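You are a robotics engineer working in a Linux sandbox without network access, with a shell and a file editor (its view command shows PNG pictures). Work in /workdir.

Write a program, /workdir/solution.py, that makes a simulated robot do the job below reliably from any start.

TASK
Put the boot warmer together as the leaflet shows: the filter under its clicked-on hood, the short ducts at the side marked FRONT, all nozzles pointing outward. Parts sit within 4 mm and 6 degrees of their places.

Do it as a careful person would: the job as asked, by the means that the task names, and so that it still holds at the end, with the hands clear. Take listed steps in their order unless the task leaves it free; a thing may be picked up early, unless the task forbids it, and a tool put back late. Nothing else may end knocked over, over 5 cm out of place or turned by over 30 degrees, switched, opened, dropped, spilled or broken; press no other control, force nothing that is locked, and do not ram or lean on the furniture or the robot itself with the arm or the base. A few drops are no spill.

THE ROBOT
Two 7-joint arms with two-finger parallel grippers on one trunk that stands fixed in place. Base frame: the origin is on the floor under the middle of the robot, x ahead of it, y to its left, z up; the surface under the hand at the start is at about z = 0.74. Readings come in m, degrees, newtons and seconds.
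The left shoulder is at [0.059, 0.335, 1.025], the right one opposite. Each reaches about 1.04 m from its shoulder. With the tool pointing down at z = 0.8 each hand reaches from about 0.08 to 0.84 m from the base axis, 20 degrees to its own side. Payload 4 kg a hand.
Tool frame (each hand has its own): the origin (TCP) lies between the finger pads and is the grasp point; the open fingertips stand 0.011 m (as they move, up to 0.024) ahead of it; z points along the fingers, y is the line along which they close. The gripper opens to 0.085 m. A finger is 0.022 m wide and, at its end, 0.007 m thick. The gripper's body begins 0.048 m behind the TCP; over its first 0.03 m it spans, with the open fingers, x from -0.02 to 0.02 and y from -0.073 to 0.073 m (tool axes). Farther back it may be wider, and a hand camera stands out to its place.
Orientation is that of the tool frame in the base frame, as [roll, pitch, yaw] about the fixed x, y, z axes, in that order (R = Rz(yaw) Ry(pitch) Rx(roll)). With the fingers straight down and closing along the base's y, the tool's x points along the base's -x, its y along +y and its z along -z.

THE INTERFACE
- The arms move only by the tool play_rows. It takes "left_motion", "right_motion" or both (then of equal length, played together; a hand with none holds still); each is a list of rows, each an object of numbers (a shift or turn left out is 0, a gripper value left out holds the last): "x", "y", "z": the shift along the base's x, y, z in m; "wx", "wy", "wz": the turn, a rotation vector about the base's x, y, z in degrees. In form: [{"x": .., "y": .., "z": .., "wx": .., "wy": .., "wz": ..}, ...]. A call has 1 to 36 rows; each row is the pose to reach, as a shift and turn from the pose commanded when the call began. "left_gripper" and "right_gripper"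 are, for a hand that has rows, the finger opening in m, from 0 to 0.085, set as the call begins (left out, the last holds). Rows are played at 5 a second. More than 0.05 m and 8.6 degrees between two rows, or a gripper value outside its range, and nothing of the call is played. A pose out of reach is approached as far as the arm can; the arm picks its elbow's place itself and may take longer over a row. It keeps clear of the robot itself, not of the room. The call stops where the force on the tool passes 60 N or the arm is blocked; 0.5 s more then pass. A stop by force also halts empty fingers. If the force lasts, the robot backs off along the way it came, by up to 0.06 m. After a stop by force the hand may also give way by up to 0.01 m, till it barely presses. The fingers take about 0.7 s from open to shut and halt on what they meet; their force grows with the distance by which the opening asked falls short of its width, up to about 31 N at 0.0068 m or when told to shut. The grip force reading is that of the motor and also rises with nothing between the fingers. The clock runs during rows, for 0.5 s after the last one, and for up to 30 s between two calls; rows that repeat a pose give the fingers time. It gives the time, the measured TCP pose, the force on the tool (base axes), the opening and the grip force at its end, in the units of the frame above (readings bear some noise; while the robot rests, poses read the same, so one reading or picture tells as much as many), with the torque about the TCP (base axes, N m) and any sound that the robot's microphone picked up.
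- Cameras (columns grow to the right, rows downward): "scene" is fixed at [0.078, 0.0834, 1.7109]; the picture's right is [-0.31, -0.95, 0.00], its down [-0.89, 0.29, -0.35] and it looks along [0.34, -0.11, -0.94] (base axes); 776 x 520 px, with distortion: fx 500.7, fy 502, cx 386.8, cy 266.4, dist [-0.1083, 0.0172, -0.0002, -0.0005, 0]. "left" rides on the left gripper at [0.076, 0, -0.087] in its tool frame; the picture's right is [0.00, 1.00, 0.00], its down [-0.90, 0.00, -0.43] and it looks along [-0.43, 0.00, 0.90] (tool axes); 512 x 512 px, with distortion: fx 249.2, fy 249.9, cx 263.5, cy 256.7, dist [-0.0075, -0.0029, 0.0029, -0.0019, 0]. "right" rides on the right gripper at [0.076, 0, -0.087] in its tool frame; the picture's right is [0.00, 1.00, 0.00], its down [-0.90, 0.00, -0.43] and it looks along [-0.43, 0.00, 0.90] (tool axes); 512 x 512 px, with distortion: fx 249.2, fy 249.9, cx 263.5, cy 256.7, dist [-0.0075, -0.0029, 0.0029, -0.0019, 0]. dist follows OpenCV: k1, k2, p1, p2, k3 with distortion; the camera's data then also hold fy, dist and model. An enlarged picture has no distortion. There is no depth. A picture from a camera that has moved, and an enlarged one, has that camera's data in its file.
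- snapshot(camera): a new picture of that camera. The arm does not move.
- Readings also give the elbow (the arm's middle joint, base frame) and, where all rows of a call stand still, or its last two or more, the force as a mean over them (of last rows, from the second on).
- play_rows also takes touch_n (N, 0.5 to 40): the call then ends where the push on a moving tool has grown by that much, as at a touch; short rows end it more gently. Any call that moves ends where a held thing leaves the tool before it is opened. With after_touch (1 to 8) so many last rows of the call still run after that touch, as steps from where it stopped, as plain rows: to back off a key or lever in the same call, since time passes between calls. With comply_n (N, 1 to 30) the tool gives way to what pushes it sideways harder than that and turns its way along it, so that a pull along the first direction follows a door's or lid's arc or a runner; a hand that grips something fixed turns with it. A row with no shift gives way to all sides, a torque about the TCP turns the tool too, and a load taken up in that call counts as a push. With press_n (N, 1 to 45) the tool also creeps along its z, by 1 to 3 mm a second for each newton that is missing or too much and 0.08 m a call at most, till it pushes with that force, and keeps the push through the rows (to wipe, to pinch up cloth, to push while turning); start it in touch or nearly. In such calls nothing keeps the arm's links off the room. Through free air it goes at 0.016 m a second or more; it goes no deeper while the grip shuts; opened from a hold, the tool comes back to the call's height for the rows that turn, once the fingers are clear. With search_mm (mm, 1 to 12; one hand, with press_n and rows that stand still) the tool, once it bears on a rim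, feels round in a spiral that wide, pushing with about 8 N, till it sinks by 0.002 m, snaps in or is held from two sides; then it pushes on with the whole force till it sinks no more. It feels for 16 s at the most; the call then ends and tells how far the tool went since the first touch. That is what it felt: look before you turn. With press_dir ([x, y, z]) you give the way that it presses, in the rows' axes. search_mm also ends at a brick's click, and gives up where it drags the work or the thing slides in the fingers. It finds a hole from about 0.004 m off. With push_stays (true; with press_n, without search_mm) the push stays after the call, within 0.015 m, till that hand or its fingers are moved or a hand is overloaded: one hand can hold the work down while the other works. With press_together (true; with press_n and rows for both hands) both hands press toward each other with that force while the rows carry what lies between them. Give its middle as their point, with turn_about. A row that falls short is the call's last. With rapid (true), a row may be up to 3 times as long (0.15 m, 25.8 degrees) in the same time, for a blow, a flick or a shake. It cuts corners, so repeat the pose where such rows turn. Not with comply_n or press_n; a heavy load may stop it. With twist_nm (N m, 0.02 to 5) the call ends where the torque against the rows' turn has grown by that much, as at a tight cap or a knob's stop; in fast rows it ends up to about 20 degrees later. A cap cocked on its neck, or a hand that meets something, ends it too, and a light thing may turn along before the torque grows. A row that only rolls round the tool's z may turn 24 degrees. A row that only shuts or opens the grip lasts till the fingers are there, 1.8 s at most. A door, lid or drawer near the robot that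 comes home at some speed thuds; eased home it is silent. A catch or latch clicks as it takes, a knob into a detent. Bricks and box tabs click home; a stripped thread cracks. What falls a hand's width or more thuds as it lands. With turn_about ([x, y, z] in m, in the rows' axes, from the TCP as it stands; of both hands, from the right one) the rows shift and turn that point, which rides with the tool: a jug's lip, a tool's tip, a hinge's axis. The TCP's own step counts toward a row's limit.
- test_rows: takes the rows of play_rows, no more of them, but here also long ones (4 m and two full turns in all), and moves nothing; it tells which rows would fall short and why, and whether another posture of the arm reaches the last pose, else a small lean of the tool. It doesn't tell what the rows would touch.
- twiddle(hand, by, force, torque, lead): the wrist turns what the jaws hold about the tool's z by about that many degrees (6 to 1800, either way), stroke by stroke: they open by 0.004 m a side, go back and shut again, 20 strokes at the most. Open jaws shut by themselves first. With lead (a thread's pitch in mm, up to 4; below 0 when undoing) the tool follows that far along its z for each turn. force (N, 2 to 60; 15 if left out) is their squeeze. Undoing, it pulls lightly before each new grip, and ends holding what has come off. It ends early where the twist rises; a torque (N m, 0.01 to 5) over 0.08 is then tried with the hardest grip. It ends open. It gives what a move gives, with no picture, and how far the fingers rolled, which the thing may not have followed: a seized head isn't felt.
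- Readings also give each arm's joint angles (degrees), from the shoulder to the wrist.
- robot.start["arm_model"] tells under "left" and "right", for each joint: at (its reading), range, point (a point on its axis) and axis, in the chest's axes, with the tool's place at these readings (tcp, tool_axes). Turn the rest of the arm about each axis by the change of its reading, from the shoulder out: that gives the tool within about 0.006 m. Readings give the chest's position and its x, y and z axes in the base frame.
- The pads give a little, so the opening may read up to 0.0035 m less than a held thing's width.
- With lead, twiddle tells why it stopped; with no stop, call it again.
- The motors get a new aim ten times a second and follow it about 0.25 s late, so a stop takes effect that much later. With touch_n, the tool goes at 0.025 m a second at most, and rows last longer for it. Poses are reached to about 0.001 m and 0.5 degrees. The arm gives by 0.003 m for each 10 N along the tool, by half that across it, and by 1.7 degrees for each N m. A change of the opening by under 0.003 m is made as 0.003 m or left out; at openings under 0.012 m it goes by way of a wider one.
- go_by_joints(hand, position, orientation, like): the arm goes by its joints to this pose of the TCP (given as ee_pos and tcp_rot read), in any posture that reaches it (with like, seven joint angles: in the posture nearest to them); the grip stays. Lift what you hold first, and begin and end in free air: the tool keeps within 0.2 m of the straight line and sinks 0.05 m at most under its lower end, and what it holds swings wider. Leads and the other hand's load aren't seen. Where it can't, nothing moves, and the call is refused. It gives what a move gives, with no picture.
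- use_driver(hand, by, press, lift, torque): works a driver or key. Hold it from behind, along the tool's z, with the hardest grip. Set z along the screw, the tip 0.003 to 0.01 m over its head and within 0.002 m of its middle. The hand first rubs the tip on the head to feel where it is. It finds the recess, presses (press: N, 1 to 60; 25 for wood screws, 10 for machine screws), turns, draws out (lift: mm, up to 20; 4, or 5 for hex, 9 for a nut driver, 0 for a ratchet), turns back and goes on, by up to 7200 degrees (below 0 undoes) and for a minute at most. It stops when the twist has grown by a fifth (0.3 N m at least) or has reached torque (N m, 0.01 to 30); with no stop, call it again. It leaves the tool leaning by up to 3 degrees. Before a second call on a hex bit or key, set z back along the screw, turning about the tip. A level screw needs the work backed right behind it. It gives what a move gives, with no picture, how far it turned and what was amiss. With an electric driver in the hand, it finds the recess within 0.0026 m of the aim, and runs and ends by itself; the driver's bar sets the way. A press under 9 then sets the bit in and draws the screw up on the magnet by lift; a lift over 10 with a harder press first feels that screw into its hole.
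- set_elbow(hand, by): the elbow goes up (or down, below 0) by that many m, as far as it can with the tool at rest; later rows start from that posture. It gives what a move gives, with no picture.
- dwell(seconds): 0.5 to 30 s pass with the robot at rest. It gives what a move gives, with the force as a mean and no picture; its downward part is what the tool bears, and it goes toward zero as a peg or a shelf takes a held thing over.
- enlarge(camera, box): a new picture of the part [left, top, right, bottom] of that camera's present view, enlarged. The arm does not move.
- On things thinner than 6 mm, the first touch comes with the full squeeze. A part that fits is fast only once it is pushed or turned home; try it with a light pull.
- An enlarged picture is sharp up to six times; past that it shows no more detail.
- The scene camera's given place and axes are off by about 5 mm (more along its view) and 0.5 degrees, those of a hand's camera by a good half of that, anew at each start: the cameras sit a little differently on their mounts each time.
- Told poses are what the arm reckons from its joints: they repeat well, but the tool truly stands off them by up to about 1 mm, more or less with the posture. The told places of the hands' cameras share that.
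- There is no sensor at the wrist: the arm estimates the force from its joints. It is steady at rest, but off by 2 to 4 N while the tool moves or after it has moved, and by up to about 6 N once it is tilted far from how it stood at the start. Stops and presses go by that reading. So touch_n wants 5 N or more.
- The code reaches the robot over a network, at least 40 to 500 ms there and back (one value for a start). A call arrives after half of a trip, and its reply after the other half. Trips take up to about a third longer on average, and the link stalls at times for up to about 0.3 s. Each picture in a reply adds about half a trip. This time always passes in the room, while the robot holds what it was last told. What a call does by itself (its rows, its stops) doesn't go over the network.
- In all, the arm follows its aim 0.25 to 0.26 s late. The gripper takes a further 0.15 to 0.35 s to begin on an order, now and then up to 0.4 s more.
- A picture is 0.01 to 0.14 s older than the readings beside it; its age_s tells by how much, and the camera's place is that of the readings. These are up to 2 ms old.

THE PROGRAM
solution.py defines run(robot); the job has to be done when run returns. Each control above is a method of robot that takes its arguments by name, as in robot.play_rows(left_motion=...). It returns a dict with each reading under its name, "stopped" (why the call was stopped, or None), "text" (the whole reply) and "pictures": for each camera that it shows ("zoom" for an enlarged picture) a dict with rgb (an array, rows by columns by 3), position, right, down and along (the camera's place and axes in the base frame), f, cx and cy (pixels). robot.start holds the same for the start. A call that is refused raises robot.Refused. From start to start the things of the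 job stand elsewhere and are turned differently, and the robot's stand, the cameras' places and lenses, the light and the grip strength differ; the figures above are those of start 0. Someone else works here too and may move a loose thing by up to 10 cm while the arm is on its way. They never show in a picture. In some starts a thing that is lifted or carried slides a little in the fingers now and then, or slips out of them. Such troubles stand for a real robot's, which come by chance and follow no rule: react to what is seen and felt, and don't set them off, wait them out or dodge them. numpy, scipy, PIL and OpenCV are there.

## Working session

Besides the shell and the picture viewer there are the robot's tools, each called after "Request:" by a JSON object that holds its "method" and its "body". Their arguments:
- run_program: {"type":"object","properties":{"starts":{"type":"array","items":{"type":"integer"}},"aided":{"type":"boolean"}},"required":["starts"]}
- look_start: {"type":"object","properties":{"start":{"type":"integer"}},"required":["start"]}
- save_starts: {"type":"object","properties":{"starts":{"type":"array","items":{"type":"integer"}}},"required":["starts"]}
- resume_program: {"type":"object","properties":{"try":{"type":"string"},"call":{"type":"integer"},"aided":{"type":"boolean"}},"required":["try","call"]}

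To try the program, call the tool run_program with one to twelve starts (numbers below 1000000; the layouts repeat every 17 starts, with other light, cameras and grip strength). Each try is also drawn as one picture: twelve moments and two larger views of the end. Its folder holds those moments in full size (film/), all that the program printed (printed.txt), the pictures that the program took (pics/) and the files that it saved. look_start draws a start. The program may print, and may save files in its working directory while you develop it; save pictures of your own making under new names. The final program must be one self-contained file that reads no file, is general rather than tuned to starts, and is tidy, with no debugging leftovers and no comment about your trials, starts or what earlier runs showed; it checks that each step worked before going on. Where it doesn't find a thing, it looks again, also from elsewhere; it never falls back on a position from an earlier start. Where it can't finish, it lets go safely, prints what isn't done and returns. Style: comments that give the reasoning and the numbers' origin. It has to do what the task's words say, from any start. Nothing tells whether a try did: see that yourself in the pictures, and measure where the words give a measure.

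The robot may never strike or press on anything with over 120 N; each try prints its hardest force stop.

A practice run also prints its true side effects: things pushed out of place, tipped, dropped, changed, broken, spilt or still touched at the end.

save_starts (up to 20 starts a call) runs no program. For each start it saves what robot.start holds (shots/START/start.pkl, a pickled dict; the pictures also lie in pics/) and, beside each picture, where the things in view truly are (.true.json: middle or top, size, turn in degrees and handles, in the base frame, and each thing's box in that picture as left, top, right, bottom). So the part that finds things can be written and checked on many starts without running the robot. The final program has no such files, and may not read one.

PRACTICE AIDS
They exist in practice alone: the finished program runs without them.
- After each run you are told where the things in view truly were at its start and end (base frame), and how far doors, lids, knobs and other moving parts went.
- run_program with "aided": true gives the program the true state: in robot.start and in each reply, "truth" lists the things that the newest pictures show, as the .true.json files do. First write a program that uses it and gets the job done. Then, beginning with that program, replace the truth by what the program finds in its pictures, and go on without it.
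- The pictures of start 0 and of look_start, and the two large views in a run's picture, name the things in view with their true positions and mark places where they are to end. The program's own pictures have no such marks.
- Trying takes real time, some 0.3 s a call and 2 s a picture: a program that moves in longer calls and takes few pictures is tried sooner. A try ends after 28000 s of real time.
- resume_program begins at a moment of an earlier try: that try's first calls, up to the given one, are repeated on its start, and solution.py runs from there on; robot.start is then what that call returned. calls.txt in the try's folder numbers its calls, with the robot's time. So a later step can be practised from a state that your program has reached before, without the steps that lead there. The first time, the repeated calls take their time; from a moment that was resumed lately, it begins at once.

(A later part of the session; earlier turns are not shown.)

Request:
{"method": "run_program", "body": {"starts": [7009,7010,7011,7012,7013,7014,7015,7016,7017]}}

```text
start 7009: the program ran to its end; ended at 934 s after 440 calls; force stops 0; side effects: none; picture: runs/041_start7009/film.png
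truly, at the start (base frame, m): boot warmer base middle [0.64, 0.091, 0.768], turned -44.0 degrees; long air duct middle [0.595, 0.26, 0.8], turned -25.0 degrees; orange nozzle middle [0.404, 0.039, 0.784], turned -55.0 degrees; long air duct middle [0.806, -0.019, 0.8], turned -89.0 degrees; orange nozzle middle [0.648, -0.146, 0.784], turned -34.0 degrees; short air duct middle [0.421, 0.189, 0.773], turned -66.0 degrees; orange nozzle middle [0.344, 0.138, 0.784], turned -15.0 degrees; short air duct middle [0.87, -0.094, 0.773], turned 141.0 degrees; orange nozzle middle [0.743, -0.194, 0.784], turned -36.0 degrees; charcoal filter middle [0.496, -0.062, 0.765], turned 98.0 degrees; filter hood middle [0.55, -0.137, 0.75], turned -4.0 degrees; boot warmer leaflet middle [0.871, 0.156, 0.873], turned -45.0 degrees; silver stud middle [0.774, -0.337, 0.762], turned -45.0 degrees; red heel stud middle [0.805, -0.368, 0.765], turned -45.0 degrees
truly, at the end (base frame, m): boot warmer base middle [0.64, 0.091, 0.768], turned -44.0 degrees; long air duct middle [0.716, 0.077, 0.84], turned -44.0 degrees; orange nozzle middle [0.632, 0.174, 0.929], turned 135.0 degrees; long air duct middle [0.624, 0.166, 0.84], turned -44.0 degrees; orange nozzle middle [0.649, 0.007, 0.874], turned -44.0 degrees; short air duct middle [0.657, 0.016, 0.813], turned -44.0 degrees; orange nozzle middle [0.724, 0.085, 0.929], turned 136.0 degrees; short air duct middle [0.566, 0.105, 0.813], turned 136.0 degrees; orange nozzle middle [0.558, 0.097, 0.874], turned -44.0 degrees; charcoal filter middle [0.64, 0.09, 0.787], turned -44.0 degrees; filter hood middle [0.64, 0.091, 0.807], turned -44.0 degrees
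The boot warmer is put together.

start 7010: the program ran to its end; ended at 735 s after 390 calls; force stops 0; side effects: none; picture: runs/041_start7010/film.png
truly, at the start (base frame, m): boot warmer base middle [0.519, -0.109, 0.768], turned -86.0 degrees; long air duct middle [0.478, 0.042, 0.8], turned -130.0 degrees; orange nozzle middle [0.38, -0.007, 0.784], turned -113.0 degrees; long air duct middle [0.541, -0.26, 0.8], turned -71.0 degrees; orange nozzle middle [0.421, -0.27, 0.784], turned -77.0 degrees; short air duct middle [0.445, 0.145, 0.773], turned -21.0 degrees; orange nozzle middle [0.348, 0.13, 0.784], turned -113.0 degrees; short air duct middle [0.553, -0.385, 0.773], turned -159.0 degrees; orange nozzle middle [0.323, -0.305, 0.784], turned -121.0 degrees; charcoal filter middle [0.276, 0.047, 0.765], turned -95.0 degrees; filter hood middle [0.258, -0.117, 0.75], turned -71.0 degrees; boot warmer leaflet middle [0.74, -0.167, 0.873], turned -94.0 degrees; silver stud middle [0.309, -0.485, 0.762], turned -90.0 degrees; red heel stud middle [0.309, -0.53, 0.765], turned -90.0 degrees; short stud block middle [0.309, -0.53, 0.749], turned -90.0 degrees; yellow toe cleat middle [0.309, -0.575, 0.762], turned -90.0 degrees
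truly, at the end (base frame, m): boot warmer base middle [0.519, -0.109, 0.768], turned -86.0 degrees; long air duct middle [0.556, -0.042, 0.84], turned -86.0 degrees; orange nozzle middle [0.578, -0.169, 0.929], turned 95.0 degrees; long air duct middle [0.566, -0.17, 0.84], turned -85.0 degrees; orange nozzle middle [0.568, -0.041, 0.929], turned 95.0 degrees; short air duct middle [0.473, -0.048, 0.813], turned -85.0 degrees; orange nozzle middle [0.471, -0.177, 0.874], turned -86.0 degrees; short air duct middle [0.482, -0.176, 0.813], turned -86.0 degrees; orange nozzle middle [0.461, -0.049, 0.874], turned -85.0 degrees; filter hood middle [0.519, -0.109, 0.807], turned 94.0 degrees; yellow toe cleat middle [0.309, -0.575, 0.762], turned -90.0 degrees; red heel stud middle [0.309, -0.53, 0.765], turned -90.0 degrees; silver stud middle [0.309, -0.692, 0.762], turned -90.0 degrees; silver stud middle [0.309, -0.485, 0.762], turned -90.0 degrees; short stud block middle [0.309, -0.53, 0.749], turned -90.0 degrees; long stud block middle [0.309, -0.76, 0.749], turned -90.0 degrees
The boot warmer is put together.

start 7011: the program ran to its end; ended at 793 s after 394 calls; force stops 0; side effects: none; picture: runs/041_start7011/film.png
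truly, at the start (base frame, m): boot warmer base middle [0.563, 0.115, 0.768], turned -100.0 degrees; long air duct middle [0.604, 0.272, 0.8], turned 96.0 degrees; orange nozzle middle [0.427, 0.275, 0.784], turned -79.0 degrees; long air duct middle [0.625, -0.055, 0.8], turned -102.0 degrees; orange nozzle middle [0.422, -0.032, 0.784], turned -86.0 degrees; short air duct middle [0.593, 0.338, 0.773], turned -90.0 degrees; orange nozzle middle [0.415, 0.36, 0.784], turned -100.0 degrees; short air duct middle [0.53, -0.135, 0.773], turned -82.0 degrees; orange nozzle middle [0.431, -0.136, 0.784], turned -103.0 degrees; charcoal filter middle [0.371, 0.086, 0.765], turned 103.0 degrees; filter hood middle [0.527, -0.036, 0.75], turned -79.0 degrees; silver stud middle [0.409, -0.285, 0.762], turned -90.0 degrees; red heel stud middle [0.409, -0.33, 0.765], turned -90.0 degrees; short stud block middle [0.409, -0.33, 0.749], turned -90.0 degrees; yellow toe cleat middle [0.409, -0.375, 0.762], turned -90.0 degrees; boot warmer leaflet middle [0.823, 0.123, 0.873], turned -102.0 degrees
truly, at the end (base frame, m): boot warmer base middle [0.563, 0.115, 0.768], turned -100.0 degrees; long air duct middle [0.593, 0.044, 0.84], turned 80.0 degrees; orange nozzle middle [0.521, 0.187, 0.874], turned -100.0 degrees; long air duct middle [0.616, 0.171, 0.84], turned -100.0 degrees; orange nozzle middle [0.605, 0.042, 0.929], turned 80.0 degrees; short air duct middle [0.511, 0.059, 0.813], turned -100.0 degrees; orange nozzle middle [0.499, 0.061, 0.874], turned -100.0 degrees; short air duct middle [0.533, 0.185, 0.813], turned -100.0 degrees; orange nozzle middle [0.627, 0.169, 0.929], turned 80.0 degrees; charcoal filter middle [0.564, 0.115, 0.787], turned 80.0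 degrees; filter hood middle [0.563, 0.115, 0.807], turned 80.0 degrees; silver stud middle [0.409, -0.492, 0.762], turned -90.0 degrees; long stud block middle [0.409, -0.56, 0.749], turned -90.0 degrees; black riser middle [0.479, -0.77, 0.761], turned -86.0 degrees; yellow toe cleat middle [0.409, -0.375, 0.762], turned -90.0 degrees; red heel stud middle [0.409, -0.33, 0.765], turned -90.0 degrees
The boot warmer is put together.

start 7012: the program ran to its end; ended at 741 s after 400 calls; force stops 0; side effects: none; picture: runs/041_start7012/film.png
truly, at the start (base frame, m): boot warmer base middle [0.527, -0.114, 0.768], turned -96.0 degrees; long air duct middle [0.522, 0.04, 0.8], turned -175.0 degrees; orange nozzle middle [0.364, 0.068, 0.784], turned -72.0 degrees; long air duct middle [0.569, -0.265, 0.8], turned 125.0 degrees; orange nozzle middle [0.446, -0.282, 0.784], turned -90.0 degrees; short air duct middle [0.557, 0.161, 0.773], turned -77.0 degrees; orange nozzle middle [0.343, 0.14, 0.784], turned -118.0 degrees; short air duct middle [0.594, -0.359, 0.773], turned -86.0 degrees; orange nozzle middle [0.483, -0.409, 0.784], turned -69.0 degrees; charcoal filter middle [0.329, -0.08, 0.765], turned -67.0 degrees; filter hood middle [0.363, -0.286, 0.75], turned 41.0 degrees; red heel stud middle [0.359, -0.53, 0.765], turned -90.0 degrees; silver stud middle [0.359, -0.485, 0.762], turned -90.0 degrees; yellow toe cleat middle [0.359, -0.575, 0.762], turned -90.0 degrees; short stud block middle [0.359, -0.53, 0.749], turned -90.0 degrees; silver stud middle [0.359, -0.692, 0.762], turned -90.0 degrees
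truly, at the end (base frame, m): boot warmer base middle [0.527, -0.114, 0.768], turned -96.0 degrees; long air duct middle [0.576, -0.054, 0.84], turned 84.0 degrees; orange nozzle middle [0.481, -0.044, 0.874], turned -96.0 degrees; long air duct middle [0.562, -0.182, 0.84], turned 84.0 degrees; orange nozzle middle [0.588, -0.055, 0.929], turned 84.0 degrees; short air duct middle [0.492, -0.045, 0.813], turned -96.0 degrees; orange nozzle middle [0.467, -0.171, 0.874], turned -96.0 degrees; short air duct middle [0.479, -0.173, 0.813], turned -96.0 degrees; orange nozzle middle [0.574, -0.183, 0.929], turned 84.0 degrees; charcoal filter middle [0.528, -0.114, 0.787], turned -96.0 degrees; filter hood middle [0.527, -0.114, 0.807], turned 84.0 degrees; yellow toe cleat middle [0.359, -0.575, 0.762], turned -90.0 degrees; red heel stud middle [0.359, -0.53, 0.765], turned -90.0 degrees; silver stud middle [0.359, -0.692, 0.762], turned -90.0 degrees; silver stud middle [0.359, -0.485, 0.762], turned -90.0 degrees; short stud block middle [0.359, -0.53, 0.749], turned -90.0 degrees
The boot warmer is put together.

start 7013: the program ran to its end; ended at 979 s after 479 calls; force stops 0; side effects: none; picture: runs/041_start7013/film.png
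truly, at the start (base frame, m): boot warmer base middle [0.633, 0.077, 0.768], turned -60.0 degrees; long air duct middle [0.572, 0.269, 0.8], turned -49.0 degrees; orange nozzle middle [0.399, 0.065, 0.784], turned -50.0 degrees; long air duct middle [0.732, -0.048, 0.8], turned -117.0 degrees; orange nozzle middle [0.634, -0.175, 0.784], turned -37.0 degrees; short air duct middle [0.489, 0.231, 0.773], turned -43.0 degrees; orange nozzle middle [0.422, 0.185, 0.784], turned -91.0 degrees; short air duct middle [0.868, -0.099, 0.773], turned -7.0 degrees; orange nozzle middle [0.77, -0.208, 0.784], turned -39.0 degrees; charcoal filter middle [0.467, 0.002, 0.765], turned 16.0 degrees; filter hood middle [0.511, -0.051, 0.75], turned -63.0 degrees; boot warmer leaflet middle [0.865, 0.217, 0.873], turned -43.0 degrees
truly, at the end (base frame, m): boot warmer base middle [0.633, 0.077, 0.768], turned -60.0 degrees; long air duct middle [0.701, 0.043, 0.84], turned 120.0 degrees; orange nozzle middle [0.647, 0.159, 0.929], turned 120.0 degrees; long air duct middle [0.637, 0.154, 0.84], turned -60.0 degrees; orange nozzle middle [0.619, -0.005, 0.874], turned -60.0 degrees; short air duct middle [0.629, 0.001, 0.813], turned 120.0 degrees; orange nozzle middle [0.711, 0.049, 0.929], turned 120.0 degrees; short air duct middle [0.565, 0.111, 0.813], turned 120.0 degrees; orange nozzle middle [0.555, 0.105, 0.874], turned -60.0 degrees; charcoal filter middle [0.633, 0.076, 0.787], turned -60.0 degrees; filter hood middle [0.633, 0.077, 0.807], turned 121.0 degrees
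Looking again: the long duct slipped out of the fingers.
The boot warmer is put together.

start 7014: the program ran to its end; ended at 748 s after 379 calls; force stops 0; side effects: none; picture: runs/041_start7014/film.png
truly, at the start (base frame, m): boot warmer base middle [0.468, -0.013, 0.768], turned -101.0 degrees; long air duct middle [0.487, 0.158, 0.8], turned -73.0 degrees; orange nozzle middle [0.397, 0.157, 0.784], turned -75.0 degrees; long air duct middle [0.546, -0.161, 0.8], turned -100.0 degrees; orange nozzle middle [0.44, -0.218, 0.784], turned -87.0 degrees; short air duct middle [0.547, 0.235, 0.773], turned -81.0 degrees; orange nozzle middle [0.368, 0.239, 0.784], turned -133.0 degrees; short air duct middle [0.535, -0.252, 0.773], turned -60.0 degrees; orange nozzle middle [0.266, -0.177, 0.784], turned -65.0 degrees; charcoal filter middle [0.289, 0.114, 0.765], turned 166.0 degrees; filter hood middle [0.32, -0.027, 0.75], turned 50.0 degrees; boot warmer leaflet middle [0.718, 0.039, 0.873], turned -81.0 degrees; silver stud middle [0.309, -0.385, 0.762], turned -90.0 degrees; red heel stud middle [0.309, -0.43, 0.765], turned -90.0 degrees; short stud block middle [0.309, -0.43, 0.749], turned -90.0 degrees
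truly, at the end (base frame, m): boot warmer base middle [0.468, -0.013, 0.768], turned -101.0 degrees; long air duct middle [0.521, 0.042, 0.84], turned -101.0 degrees; orange nozzle middle [0.403, -0.066, 0.874], turned -101.0 degrees; long air duct middle [0.497, -0.084, 0.84], turned -101.0 degrees; orange nozzle middle [0.509, -0.087, 0.929], turned 79.0 degrees; short air duct middle [0.438, 0.057, 0.813], turned -101.0 degrees; orange nozzle middle [0.532, 0.039, 0.929], turned 79.0 degrees; short air duct middle [0.414, -0.068, 0.813], turned 79.0 degrees; orange nozzle middle [0.427, 0.06, 0.874], turned -101.0 degrees; charcoal filter middle [0.468, -0.014, 0.787], turned -101.0 degrees; filter hood middle [0.468, -0.013, 0.807], turned 79.0 degrees; silver stud middle [0.309, -0.593, 0.762], turned -90.0 degrees; long stud block middle [0.309, -0.66, 0.749], turned -90.0 degrees; yellow toe cleat middle [0.309, -0.475, 0.762], turned -90.0 degrees; red heel stud middle [0.309, -0.43, 0.765], turned -90.0 degrees; short stud block middle [0.309, -0.43, 0.749], turned -90.0 degrees
The boot warmer is put together.

start 7015: the program ran to its end; ended at 979 s after 496 calls; force stops 0; side effects: none; picture: runs/041_start7015/film.png
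truly, at the start (base frame, m): boot warmer base middle [0.611, 0.055, 0.768], turned -47.0 degrees; long air duct middle [0.507, 0.191, 0.8], turned -24.0 degrees; orange nozzle middle [0.415, 0.065, 0.784], turned -96.0 degrees; long air duct middle [0.738, -0.045, 0.8], turned -75.0 degrees; orange nozzle middle [0.698, -0.101, 0.784], turned 36.0 degrees; short air duct middle [0.448, 0.226, 0.773], turned -48.0 degrees; orange nozzle middle [0.395, 0.165, 0.784], turned -60.0 degrees; short air duct middle [0.828, -0.126, 0.773], turned -36.0 degrees; orange nozzle middle [0.751, -0.197, 0.784], turned -86.0 degrees; charcoal filter middle [0.49, -0.052, 0.765], turned -10.0 degrees; filter hood middle [0.632, -0.169, 0.75], turned 15.0 degrees; silver stud middle [0.774, -0.337, 0.762], turned -45.0 degrees; red heel stud middle [0.805, -0.368, 0.765], turned -45.0 degrees
truly, at the end (base frame, m): boot warmer base middle [0.611, 0.055, 0.768], turned -47.0 degrees; long air duct middle [0.685, 0.036, 0.84], turned 133.0 degrees; orange nozzle middle [0.607, 0.138, 0.929], turned 133.0 degrees; long air duct middle [0.598, 0.13, 0.84], turned -47.0 degrees; orange nozzle middle [0.615, -0.029, 0.874], turned -47.0 degrees; short air duct middle [0.624, -0.021, 0.813], turned -47.0 degrees; orange nozzle middle [0.694, 0.045, 0.929], turned 133.0 degrees; short air duct middle [0.537, 0.073, 0.813], turned -47.0 degrees; orange nozzle middle [0.528, 0.065, 0.874], turned -47.0 degrees; charcoal filter middle [0.611, 0.055, 0.787], turned 133.0 degrees; filter hood middle [0.611, 0.055, 0.807], turned -48.0 degrees
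Looking again: the hood slipped out of the fingers.
The boot warmer is put together.

start 7016: the program ran to its end; ended at 741 s after 390 calls; force stops 0; side effects: none; picture: runs/041_start7016/film.png
truly, at the start (base frame, m): boot warmer base middle [0.534, 0.125, 0.768], turned -10.0 degrees; long air duct middle [0.552, 0.257, 0.8], turned -78.0 degrees; orange nozzle middle [0.381, 0.271, 0.784], turned -53.0 degrees; long air duct middle [0.62, -0.035, 0.8], turned -117.0 degrees; orange nozzle middle [0.48, -0.072, 0.784], turned -77.0 degrees; short air duct middle [0.449, 0.35, 0.773], turned -128.0 degrees; orange nozzle middle [0.343, 0.361, 0.784], turned -105.0 degrees; short air duct middle [0.587, -0.099, 0.773], turned -111.0 degrees; orange nozzle middle [0.318, -0.101, 0.784], turned 34.0 degrees; charcoal filter middle [0.326, 0.166, 0.765], turned 41.0 degrees; filter hood middle [0.349, 0.092, 0.75], turned -110.0 degrees; silver stud middle [0.359, -0.285, 0.762], turned -90.0 degrees; red heel stud middle [0.359, -0.33, 0.765], turned -90.0 degrees; short stud block middle [0.359, -0.33, 0.749], turned -90.0 degrees; yellow toe cleat middle [0.359, -0.375, 0.762], turned -90.0 degrees
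truly, at the end (base frame, m): boot warmer base middle [0.534, 0.125, 0.768], turned -10.0 degrees; long air duct middle [0.605, 0.155, 0.84], turned -10.0 degrees; orange nozzle middle [0.607, 0.166, 0.929], turned 170.0 degrees; long air duct middle [0.479, 0.178, 0.84], turned 170.0 degrees; orange nozzle middle [0.481, 0.189, 0.929], turned 170.0 degrees; short air duct middle [0.59, 0.072, 0.813], turned 170.0 degrees; orange nozzle middle [0.588, 0.06, 0.874], turned -10.0 degrees; short air duct middle [0.464, 0.095, 0.813], turned -10.0 degrees; orange nozzle middle [0.462, 0.084, 0.874], turned -10.0 degrees; charcoal filter middle [0.534, 0.125, 0.787], turned 170.0 degrees; filter hood middle [0.534, 0.125, 0.807], turned -10.0 degrees; silver stud middle [0.359, -0.493, 0.762], turned -90.0 degrees; long stud block middle [0.359, -0.56, 0.749], turned -90.0 degrees; black riser middle [0.429, -0.77, 0.761], turned -86.0 degrees; yellow toe cleat middle [0.359, -0.375, 0.762], turned -90.0 degrees; dark side brush middle [0.549, -0.805, 0.756], turned -90.0 degrees
The boot warmer is put together.

start 7017: the program ran to its end; ended at 729 s after 399 calls; force stops 0; side effects: none; picture: runs/041_start7017/film.png
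truly, at the start (base frame, m): boot warmer base middle [0.49, -0.009, 0.768], turned -7.0 degrees; long air duct middle [0.474, 0.184, 0.8], turned -38.0 degrees; orange nozzle middle [0.378, 0.138, 0.784], turned -94.0 degrees; long air duct middle [0.484, -0.142, 0.8], turned -58.0 degrees; orange nozzle middle [0.401, -0.186, 0.784], turned -85.0 degrees; short air duct middle [0.547, 0.18, 0.773], turned -70.0 degrees; orange nozzle middle [0.269, 0.144, 0.784], turned -114.0 degrees; short air duct middle [0.496, -0.216, 0.773], turned -90.0 degrees; orange nozzle middle [0.333, -0.279, 0.784], turned -98.0 degrees; charcoal filter middle [0.325, -0.013, 0.765], turned -79.0 degrees; filter hood middle [0.334, -0.111, 0.75], turned -158.0 degrees; silver stud middle [0.309, -0.385, 0.762], turned -90.0 degrees; red heel stud middle [0.309, -0.43, 0.765], turned -90.0 degrees; boot warmer leaflet middle [0.717, -0.074, 0.873], turned -89.0 degrees; short stud block middle [0.309, -0.43, 0.749], turned -90.0 degrees; yellow toe cleat middle [0.309, -0.475, 0.762], turned -90.0 degrees
truly, at the end (base frame, m): boot warmer base middle [0.49, -0.009, 0.768], turned -7.0 degrees; long air duct middle [0.559, 0.025, 0.84], turned 173.0 degrees; orange nozzle middle [0.56, 0.036, 0.929], turned 173.0 degrees; long air duct middle [0.432, 0.041, 0.84], turned -7.0 degrees; orange nozzle middle [0.547, -0.07, 0.874], turned -7.0 degrees; short air duct middle [0.421, -0.042, 0.813], turned 173.0 degrees; orange nozzle middle [0.434, 0.053, 0.929], turned 173.0 degrees; short air duct middle [0.548, -0.058, 0.813], turned -7.0 degrees; orange nozzle middle [0.42, -0.054, 0.874], turned -7.0 degrees; charcoal filter middle [0.489, -0.008, 0.787], turned -7.0 degrees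; filter hood middle [0.49, -0.009, 0.807], turned 173.0 degrees; silver stud middle [0.309, -0.592, 0.762], turned -90.0 degrees; long stud block middle [0.309, -0.66, 0.749], turned -90.0 degrees; yellow toe cleat middle [0.309, -0.475, 0.762], turned -90.0 degrees; red heel stud middle [0.309, -0.43, 0.765], turned -90.0 degrees; short stud block middle [0.309, -0.43, 0.749], turned -90.0 degrees
The boot warmer is put together.
```

```bash
cd /workdir && md5sum solution.py dev/final_v12.py && wc -l solution.py && python3 /tmp/lint.py; ls -d /workdir/*/ ; ls /workdir/runs 2>/dev/null | tail -12
```

```text
497914f0a1be10cb27b1c0afa34b90ac  solution.py
497914f0a1be10cb27b1c0afa34b90ac  dev/final_v12.py
1866 solution.py
unused def run
[]
[]
/workdir/dev/
/workdir/pics/
/workdir/runs/
/workdir/shots/
/workdir/start0/
039_start7007
039_start7008
040_start7002
041_start7009
041_start7010
041_start7011
041_start7012
041_start7013
041_start7014
041_start7015
041_start7016
041_start7017
```

Request:
{"method": "run_program", "body": {"starts": [7018,7019,7020,7021,7022,7023,7024,7025]}}

```text
start 7018: the program ran to its end; ended at 1316 s after 609 calls; force stops 0; side effects: none; picture: runs/042_start7018/film.png
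truly, at the start (base frame, m): boot warmer base middle [0.596, 0.073, 0.768], turned 134.0 degrees; long air duct middle [0.663, 0.182, 0.8], turned -77.0 degrees; orange nozzle middle [0.448, 0.174, 0.784], turned -76.0 degrees; long air duct middle [0.764, -0.035, 0.8], turned 165.0 degrees; orange nozzle middle [0.693, -0.076, 0.784], turned -147.0 degrees; short air duct middle [0.542, 0.29, 0.773], turned -29.0 degrees; orange nozzle middle [0.343, 0.034, 0.784], turned -27.0 degrees; short air duct middle [0.829, -0.077, 0.773], turned -23.0 degrees; orange nozzle middle [0.557, -0.196, 0.784], turned -83.0 degrees; charcoal filter middle [0.467, -0.111, 0.765], turned -9.0 degrees; filter hood middle [0.468, -0.007, 0.75], turned -61.0 degrees; boot warmer leaflet middle [0.77, 0.29, 0.873], turned -44.0 degrees
truly, at the end (base frame, m): boot warmer base middle [0.597, 0.072, 0.768], turned 134.0 degrees; long air duct middle [0.522, 0.09, 0.84], turned 133.0 degrees; orange nozzle middle [0.679, 0.063, 0.874], turned 134.0 degrees; long air duct middle [0.61, -0.003, 0.84], turned 134.0 degrees; orange nozzle middle [0.592, 0.156, 0.874], turned 134.0 degrees; short air duct middle [0.583, 0.148, 0.813], turned -46.0 degrees; orange nozzle middle [0.513, 0.081, 0.929], turned -47.0 degrees; short air duct middle [0.671, 0.055, 0.813], turned 134.0 degrees; orange nozzle middle [0.602, -0.011, 0.929], turned -46.0 degrees; charcoal filter middle [0.596, 0.073, 0.787], turned 134.0 degrees; filter hood middle [0.597, 0.072, 0.807], turned -46.0 degrees
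Looking again: the nozzle slipped out of the fingers.
Looking again: the nozzle slipped out of the fingers.
The boot warmer is put together.

start 7019: the program ran to its end; ended at 788 s after 412 calls; force stops 0; side effects: none; picture: runs/042_start7019/film.png
truly, at the start (base frame, m): boot warmer base middle [0.493, 0.019, 0.768], turned -98.0 degrees; long air duct middle [0.546, 0.18, 0.8], turned -55.0 degrees; orange nozzle middle [0.397, 0.165, 0.784], turned -88.0 degrees; long air duct middle [0.526, -0.155, 0.8], turned 153.0 degrees; orange nozzle middle [0.331, -0.163, 0.784], turned -35.0 degrees; short air duct middle [0.447, 0.224, 0.773], turned -110.0 degrees; orange nozzle middle [0.276, 0.239, 0.784], turned 40.0 degrees; short air duct middle [0.449, -0.29, 0.773], turned 152.0 degrees; orange nozzle middle [0.316, -0.26, 0.784], turned -101.0 degrees; charcoal filter middle [0.346, 0.079, 0.765], turned 122.0 degrees; filter hood middle [0.34, 0.007, 0.75], turned 106.0 degrees; boot warmer leaflet middle [0.718, 0.047, 0.873], turned -84.0 degrees; silver stud middle [0.309, -0.385, 0.762], turned -90.0 degrees; red heel stud middle [0.309, -0.43, 0.765], turned -90.0 degrees; short stud block middle [0.309, -0.43, 0.749], turned -90.0 degrees; yellow toe cleat middle [0.309, -0.475, 0.762], turned -90.0 degrees
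truly, at the end (base frame, m): boot warmer base middle [0.493, 0.019, 0.768], turned -98.0 degrees; long air duct middle [0.543, 0.077, 0.84], turned 82.0 degrees; orange nozzle middle [0.431, -0.037, 0.874], turned -98.0 degrees; long air duct middle [0.526, -0.05, 0.84], turned 82.0 degrees; orange nozzle middle [0.538, -0.052, 0.929], turned 82.0 degrees; short air duct middle [0.46, 0.088, 0.813], turned -98.0 degrees; orange nozzle middle [0.448, 0.09, 0.874], turned -98.0 degrees; short air duct middle [0.443, -0.039, 0.813], turned -98.0 degrees; orange nozzle middle [0.555, 0.075, 0.929], turned 83.0 degrees; charcoal filter middle [0.493, 0.019, 0.787], turned -97.0 degrees; filter hood middle [0.493, 0.019, 0.807], turned -98.0 degrees; silver stud middle [0.309, -0.592, 0.762], turned -90.0 degrees; long stud block middle [0.309, -0.66, 0.749], turned -90.0 degrees; yellow toe cleat middle [0.309, -0.475, 0.762], turned -90.0 degrees; red heel stud middle [0.309, -0.43, 0.765], turned -90.0 degrees; short stud block middle [0.309, -0.43, 0.749], turned -90.0 degrees
The boot warmer is put together.

start 7020: the program ran to its end; ended at 1017 s after 478 calls; force stops 0; side effects: none; picture: runs/042_start7020/film.png
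truly, at the start (base frame, m): boot warmer base middle [0.557, 0.121, 0.768], turned -85.0 degrees; long air duct middle [0.59, 0.276, 0.8], turned 164.0 degrees; orange nozzle middle [0.378, 0.263, 0.784], turned -64.0 degrees; long air duct middle [0.527, -0.049, 0.8], turned -69.0 degrees; orange nozzle middle [0.435, -0.072, 0.784], turned -93.0 degrees; short air duct middle [0.526, 0.353, 0.773], turned -81.0 degrees; orange nozzle middle [0.372, 0.342, 0.784], turned -67.0 degrees; short air duct middle [0.617, -0.026, 0.773], turned -110.0 degrees; orange nozzle middle [0.338, -0.085, 0.784], turned -118.0 degrees; charcoal filter middle [0.398, 0.189, 0.765], turned -90.0 degrees; filter hood middle [0.315, 0.113, 0.75], turned 13.0 degrees; silver stud middle [0.359, -0.285, 0.762], turned -90.0 degrees; boot warmer leaflet middle [0.781, 0.024, 0.873], turned -94.0 degrees; red heel stud middle [0.359, -0.33, 0.765], turned -90.0 degrees; short stud block middle [0.359, -0.33, 0.749], turned -90.0 degrees; yellow toe cleat middle [0.359, -0.375, 0.762], turned -90.0 degrees
truly, at the end (base frame, m): boot warmer base middle [0.557, 0.121, 0.768], turned -85.0 degrees; long air duct middle [0.605, 0.061, 0.84], turned 95.0 degrees; orange nozzle middle [0.509, 0.053, 0.874], turned -85.0 degrees; long air duct middle [0.594, 0.188, 0.84], turned 95.0 degrees; orange nozzle middle [0.617, 0.062, 0.929], turned 95.0 degrees; short air duct middle [0.521, 0.054, 0.813], turned -85.0 degrees; orange nozzle middle [0.498, 0.18, 0.874], turned -85.0 degrees; short air duct middle [0.51, 0.181, 0.813], turned 95.0 degrees; orange nozzle middle [0.605, 0.19, 0.929], turned 95.0 degrees; charcoal filter middle [0.558, 0.122, 0.787], turned -85.0 degrees; filter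 hood middle [0.557, 0.121, 0.807], turned 95.0 degrees; silver stud middle [0.359, -0.493, 0.762], turned -90.0 degrees; long stud block middle [0.359, -0.56, 0.749], turned -90.0 degrees; black riser middle [0.429, -0.77, 0.761], turned -86.0 degrees; yellow toe cleat middle [0.359, -0.375, 0.762], turned -90.0 degrees; dark side brush middle [0.549, -0.805, 0.756], turned -90.0 degrees
Looking again: the nozzle slipped out of the fingers.
The boot warmer is put together.

start 7021: the program ran to its end; ended at 749 s after 395 calls; force stops 0; side effects: none; picture: runs/042_start7021/film.png
truly, at the start (base frame, m): boot warmer base middle [0.524, 0.057, 0.768], turned -173.0 degrees; long air duct middle [0.55, 0.181, 0.8], turned -88.0 degrees; orange nozzle middle [0.441, 0.187, 0.784], turned -84.0 degrees; long air duct middle [0.518, -0.12, 0.8], turned -124.0 degrees; orange nozzle middle [0.456, -0.111, 0.784], turned -176.0 degrees; short air duct middle [0.56, 0.283, 0.773], turned -102.0 degrees; orange nozzle middle [0.34, 0.197, 0.784], turned -67.0 degrees; short air duct middle [0.61, -0.128, 0.773], turned -94.0 degrees; orange nozzle middle [0.402, -0.194, 0.784], turned -104.0 degrees; charcoal filter middle [0.354, 0.127, 0.765], turned -59.0 degrees; filter hood middle [0.365, -0.034, 0.75], turned -158.0 degrees; silver stud middle [0.359, -0.335, 0.762], turned -90.0 degrees; red heel stud middle [0.359, -0.38, 0.765], turned -90.0 degrees; short stud block middle [0.359, -0.38, 0.749], turned -90.0 degrees; yellow toe cleat middle [0.359, -0.425, 0.762], turned -90.0 degrees; boot warmer leaflet middle [0.788, 0.0, 0.873], turned -82.0 degrees
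truly, at the end (base frame, m): boot warmer base middle [0.524, 0.057, 0.768], turned -173.0 degrees; long air duct middle [0.465, 0.008, 0.84], turned -174.0 degrees; orange nozzle middle [0.455, 0.103, 0.874], turned -173.0 degrees; long air duct middle [0.593, 0.023, 0.84], turned -173.0 degrees; orange nozzle middle [0.581, 0.118, 0.874], turned -173.0 degrees; short air duct middle [0.456, 0.091, 0.813], turned -173.0 degrees; orange nozzle middle [0.594, 0.011, 0.929], turned 7.0 degrees; short air duct middle [0.582, 0.106, 0.813], turned 7.0 degrees; orange nozzle middle [0.467, -0.003, 0.929], turned 6.0 degrees; charcoal filter middle [0.524, 0.056, 0.787], turned 7.0 degrees; filter hood middle [0.524, 0.057, 0.807], turned -173.0 degrees; silver stud middle [0.359, -0.543, 0.762], turned -90.0 degrees; long stud block middle [0.359, -0.61, 0.749], turned -90.0 degrees; yellow toe cleat middle [0.359, -0.425, 0.762], turned -90.0 degrees; red heel stud middle [0.359, -0.38, 0.765], turned -90.0 degrees; black riser middle [0.429, -0.82, 0.761], turned -86.0 degrees
The boot warmer is put together.

start 7022: the program ran to its end; ended at 783 s after 385 calls; force stops 0; side effects: none; picture: runs/042_start7022/film.png
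truly, at the start (base frame, m): boot warmer base middle [0.467, 0.01, 0.768], turned -88.0 degrees; long air duct middle [0.516, 0.168, 0.8], turned -109.0 degrees; orange nozzle middle [0.407, 0.157, 0.784], turned -111.0 degrees; long air duct middle [0.581, -0.148, 0.8], turned 96.0 degrees; orange nozzle middle [0.485, -0.161, 0.784], turned -72.0 degrees; short air duct middle [0.403, 0.233, 0.773], turned -87.0 degrees; orange nozzle middle [0.305, 0.202, 0.784], turned -58.0 degrees; short air duct middle [0.537, -0.283, 0.773], turned -73.0 degrees; orange nozzle middle [0.382, -0.262, 0.784], turned -114.0 degrees; charcoal filter middle [0.285, 0.09, 0.765], turned 158.0 degrees; filter hood middle [0.279, -0.038, 0.75], turned -42.0 degrees; silver stud middle [0.309, -0.385, 0.762], turned -90.0 degrees; red heel stud middle [0.309, -0.43, 0.765], turned -90.0 degrees; boot warmer leaflet middle [0.746, -0.08, 0.873], turned -87.0 degrees; short stud block middle [0.309, -0.43, 0.749], turned -90.0 degrees; yellow toe cleat middle [0.309, -0.475, 0.762], turned -90.0 degrees
truly, at the end (base frame, m): boot warmer base middle [0.467, 0.01, 0.768], turned -88.0 degrees; long air duct middle [0.507, 0.075, 0.84], turned -88.0 degrees; orange nozzle middle [0.411, 0.072, 0.874], turned -88.0 degrees; long air duct middle [0.511, -0.053, 0.84], turned 92.0 degrees; orange nozzle middle [0.519, 0.076, 0.929], turned 92.0 degrees; short air duct middle [0.423, 0.072, 0.813], turned -88.0 degrees; orange nozzle middle [0.415, -0.056, 0.874], turned -89.0 degrees; short air duct middle [0.427, -0.055, 0.813], turned -89.0 degrees; orange nozzle middle [0.523, -0.052, 0.929], turned 91.0 degrees; charcoal filter middle [0.467, 0.01, 0.787], turned -88.0 degrees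; filter hood middle [0.467, 0.01, 0.807], turned 91.0 degrees; silver stud middle [0.309, -0.592, 0.762], turned -90.0 degrees; long stud block middle [0.309, -0.66, 0.749], turned -90.0 degrees; yellow toe cleat middle [0.309, -0.475, 0.762], turned -90.0 degrees; red heel stud middle [0.309, -0.43, 0.765], turned -90.0 degrees; short stud block middle [0.309, -0.43, 0.749], turned -90.0 degrees
The boot warmer is put together.

start 7023: the program ran to its end; ended at 709 s after 394 calls; force stops 0; side effects: none; picture: runs/042_start7023/film.png
truly, at the start (base frame, m): boot warmer base middle [0.528, 0.06, 0.768], turned -99.0 degrees; long air duct middle [0.617, 0.21, 0.8], turned -116.0 degrees; orange nozzle middle [0.532, 0.23, 0.784], turned -99.0 degrees; long air duct middle [0.628, -0.1, 0.8], turned -110.0 degrees; orange nozzle middle [0.475, -0.092, 0.784], turned -86.0 degrees; short air duct middle [0.599, 0.31, 0.773], turned -116.0 degrees; orange nozzle middle [0.443, 0.238, 0.784], turned -78.0 degrees; short air duct middle [0.535, -0.157, 0.773], turned -53.0 degrees; orange nozzle middle [0.441, -0.228, 0.784], turned 110.0 degrees; charcoal filter middle [0.392, 0.115, 0.765], turned 131.0 degrees; filter hood middle [0.379, 0.005, 0.75], turned 18.0 degrees; boot warmer leaflet middle [0.787, 0.105, 0.873], turned -95.0 degrees; silver stud middle [0.359, -0.335, 0.762], turned -90.0 degrees; red heel stud middle [0.359, -0.38, 0.765], turned -90.0 degrees
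truly, at the end (base frame, m): boot warmer base middle [0.528, 0.06, 0.768], turned -99.0 degrees; long air duct middle [0.579, 0.117, 0.84], turned -98.0 degrees; orange nozzle middle [0.591, 0.115, 0.929], turned 82.0 degrees; long air duct middle [0.56, -0.01, 0.84], turned -99.0 degrees; orange nozzle middle [0.572, -0.012, 0.929], turned 81.0 degrees; short air duct middle [0.496, 0.13, 0.813], turned -99.0 degrees; orange nozzle middle [0.466, 0.004, 0.874], turned -99.0 degrees; short air duct middle [0.477, 0.003, 0.813], turned -99.0 degrees; orange nozzle middle [0.484, 0.131, 0.874], turned -98.0 degrees; charcoal filter middle [0.529, 0.06, 0.787], turned -98.0 degrees; filter hood middle [0.528, 0.06, 0.807], turned 82.0 degrees; silver stud middle [0.359, -0.543, 0.762], turned -90.0 degrees; long stud block middle [0.359, -0.61, 0.749], turned -90.0 degrees; yellow toe cleat middle [0.359, -0.425, 0.762], turned -90.0 degrees; red heel stud middle [0.359, -0.38, 0.765], turned -90.0 degrees; black riser middle [0.429, -0.82, 0.761], turned -86.0 degrees
The boot warmer is put together.

start 7024: the program ran to its end; ended at 826 s after 429 calls; force stops 0; side effects: none; picture: runs/042_start7024/film.png
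truly, at the start (base frame, m): boot warmer base middle [0.555, 0.026, 0.768], turned -96.0 degrees; long air duct middle [0.569, 0.202, 0.8], turned -112.0 degrees; orange nozzle middle [0.361, 0.198, 0.784], turned 119.0 degrees; long air duct middle [0.534, -0.133, 0.8], turned -115.0 degrees; orange nozzle middle [0.412, -0.134, 0.784], turned -91.0 degrees; short air duct middle [0.677, 0.286, 0.773], turned -10.0 degrees; orange nozzle middle [0.483, 0.286, 0.784], turned -88.0 degrees; short air duct middle [0.656, -0.139, 0.773], turned -83.0 degrees; orange nozzle middle [0.449, -0.232, 0.784], turned -69.0 degrees; charcoal filter middle [0.418, 0.121, 0.765], turned 43.0 degrees; filter hood middle [0.33, 0.015, 0.75], turned -76.0 degrees; silver stud middle [0.359, -0.335, 0.762], turned -90.0 degrees; red heel stud middle [0.359, -0.38, 0.765], turned -90.0 degrees; short stud block middle [0.359, -0.38, 0.749], turned -90.0 degrees; yellow toe cleat middle [0.359, -0.425, 0.762], turned -90.0 degrees
truly, at the end (base frame, m): boot warmer base middle [0.555, 0.026, 0.768], turned -96.0 degrees; long air duct middle [0.603, 0.085, 0.84], turned -96.0 degrees; orange nozzle middle [0.508, 0.095, 0.874], turned -95.0 degrees; long air duct middle [0.59, -0.043, 0.84], turned -96.0 degrees; orange nozzle middle [0.494, -0.032, 0.874], turned -97.0 degrees; short air duct middle [0.52, 0.094, 0.813], turned 85.0 degrees; orange nozzle middle [0.615, 0.084, 0.929], turned 84.0 degrees; short air duct middle [0.506, -0.034, 0.813], turned -97.0 degrees; orange nozzle middle [0.602, -0.044, 0.929], turned 84.0 degrees; charcoal filter middle [0.555, 0.026, 0.787], turned 84.0 degrees; filter hood middle [0.555, 0.026, 0.807], turned 84.0 degrees; silver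 stud middle [0.359, -0.543, 0.762], turned -90.0 degrees; long stud block middle [0.359, -0.61, 0.749], turned -90.0 degrees; yellow toe cleat middle [0.359, -0.425, 0.762], turned -90.0 degrees; red heel stud middle [0.359, -0.38, 0.765], turned -90.0 degrees; black riser middle [0.429, -0.82, 0.761], turned -86.0 degrees
Looking again: the views of the base do not agree.
The boot warmer is put together.

start 7025: the program ran to its end; ended at 722 s after 387 calls; force stops 0; side effects: none; picture: runs/042_start7025/film.png
truly, at the start (base frame, m): boot warmer base middle [0.548, -0.091, 0.768], turned 95.0 degrees; long air duct middle [0.575, 0.07, 0.8], turned -53.0 degrees; orange nozzle middle [0.45, 0.089, 0.784], turned 92.0 degrees; long air duct middle [0.603, -0.253, 0.8], turned -124.0 degrees; orange nozzle middle [0.422, -0.284, 0.784], turned 84.0 degrees; short air duct middle [0.541, 0.141, 0.773], turned -66.0 degrees; orange nozzle middle [0.332, 0.08, 0.784], turned -60.0 degrees; short air duct middle [0.589, -0.357, 0.773], turned 140.0 degrees; orange nozzle middle [0.318, -0.286, 0.784], turned -64.0 degrees; charcoal filter middle [0.353, 0.001, 0.765], turned -77.0 degrees; filter hood middle [0.385, -0.108, 0.75], turned -124.0 degrees; silver stud middle [0.359, -0.485, 0.762], turned -90.0 degrees; boot warmer leaflet middle [0.769, -0.118, 0.873], turned -85.0 degrees; red heel stud middle [0.359, -0.53, 0.765], turned -90.0 degrees; short stud block middle [0.359, -0.53, 0.749], turned -90.0 degrees; yellow toe cleat middle [0.359, -0.575, 0.762], turned -90.0 degrees
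truly, at the end (base frame, m): boot warmer base middle [0.548, -0.091, 0.768], turned 95.0 degrees; long air duct middle [0.513, -0.159, 0.84], turned -84.0 degrees; orange nozzle middle [0.501, -0.16, 0.929], turned -84.0 degrees; long air duct middle [0.501, -0.031, 0.84], turned -85.0 degrees; orange nozzle middle [0.596, -0.022, 0.874], turned 95.0 degrees; short air duct middle [0.596, -0.151, 0.813], turned -85.0 degrees; orange nozzle middle [0.489, -0.032, 0.929], turned -86.0 degrees; short air duct middle [0.584, -0.023, 0.813], turned 95.0 degrees; orange nozzle middle [0.608, -0.15, 0.874], turned 95.0 degrees; charcoal filter middle [0.549, -0.091, 0.787], turned -85.0 degrees; filter hood middle [0.548, -0.091, 0.807], turned -84.0 degrees; yellow toe cleat middle [0.359, -0.575, 0.762], turned -90.0 degrees; red heel stud middle [0.359, -0.53, 0.765], turned -90.0 degrees; silver stud middle [0.359, -0.692, 0.762], turned -90.0 degrees; silver stud middle [0.359, -0.485, 0.762], turned -90.0 degrees; short stud block middle [0.359, -0.53, 0.749], turned -90.0 degrees
The boot warmer is put together.
```

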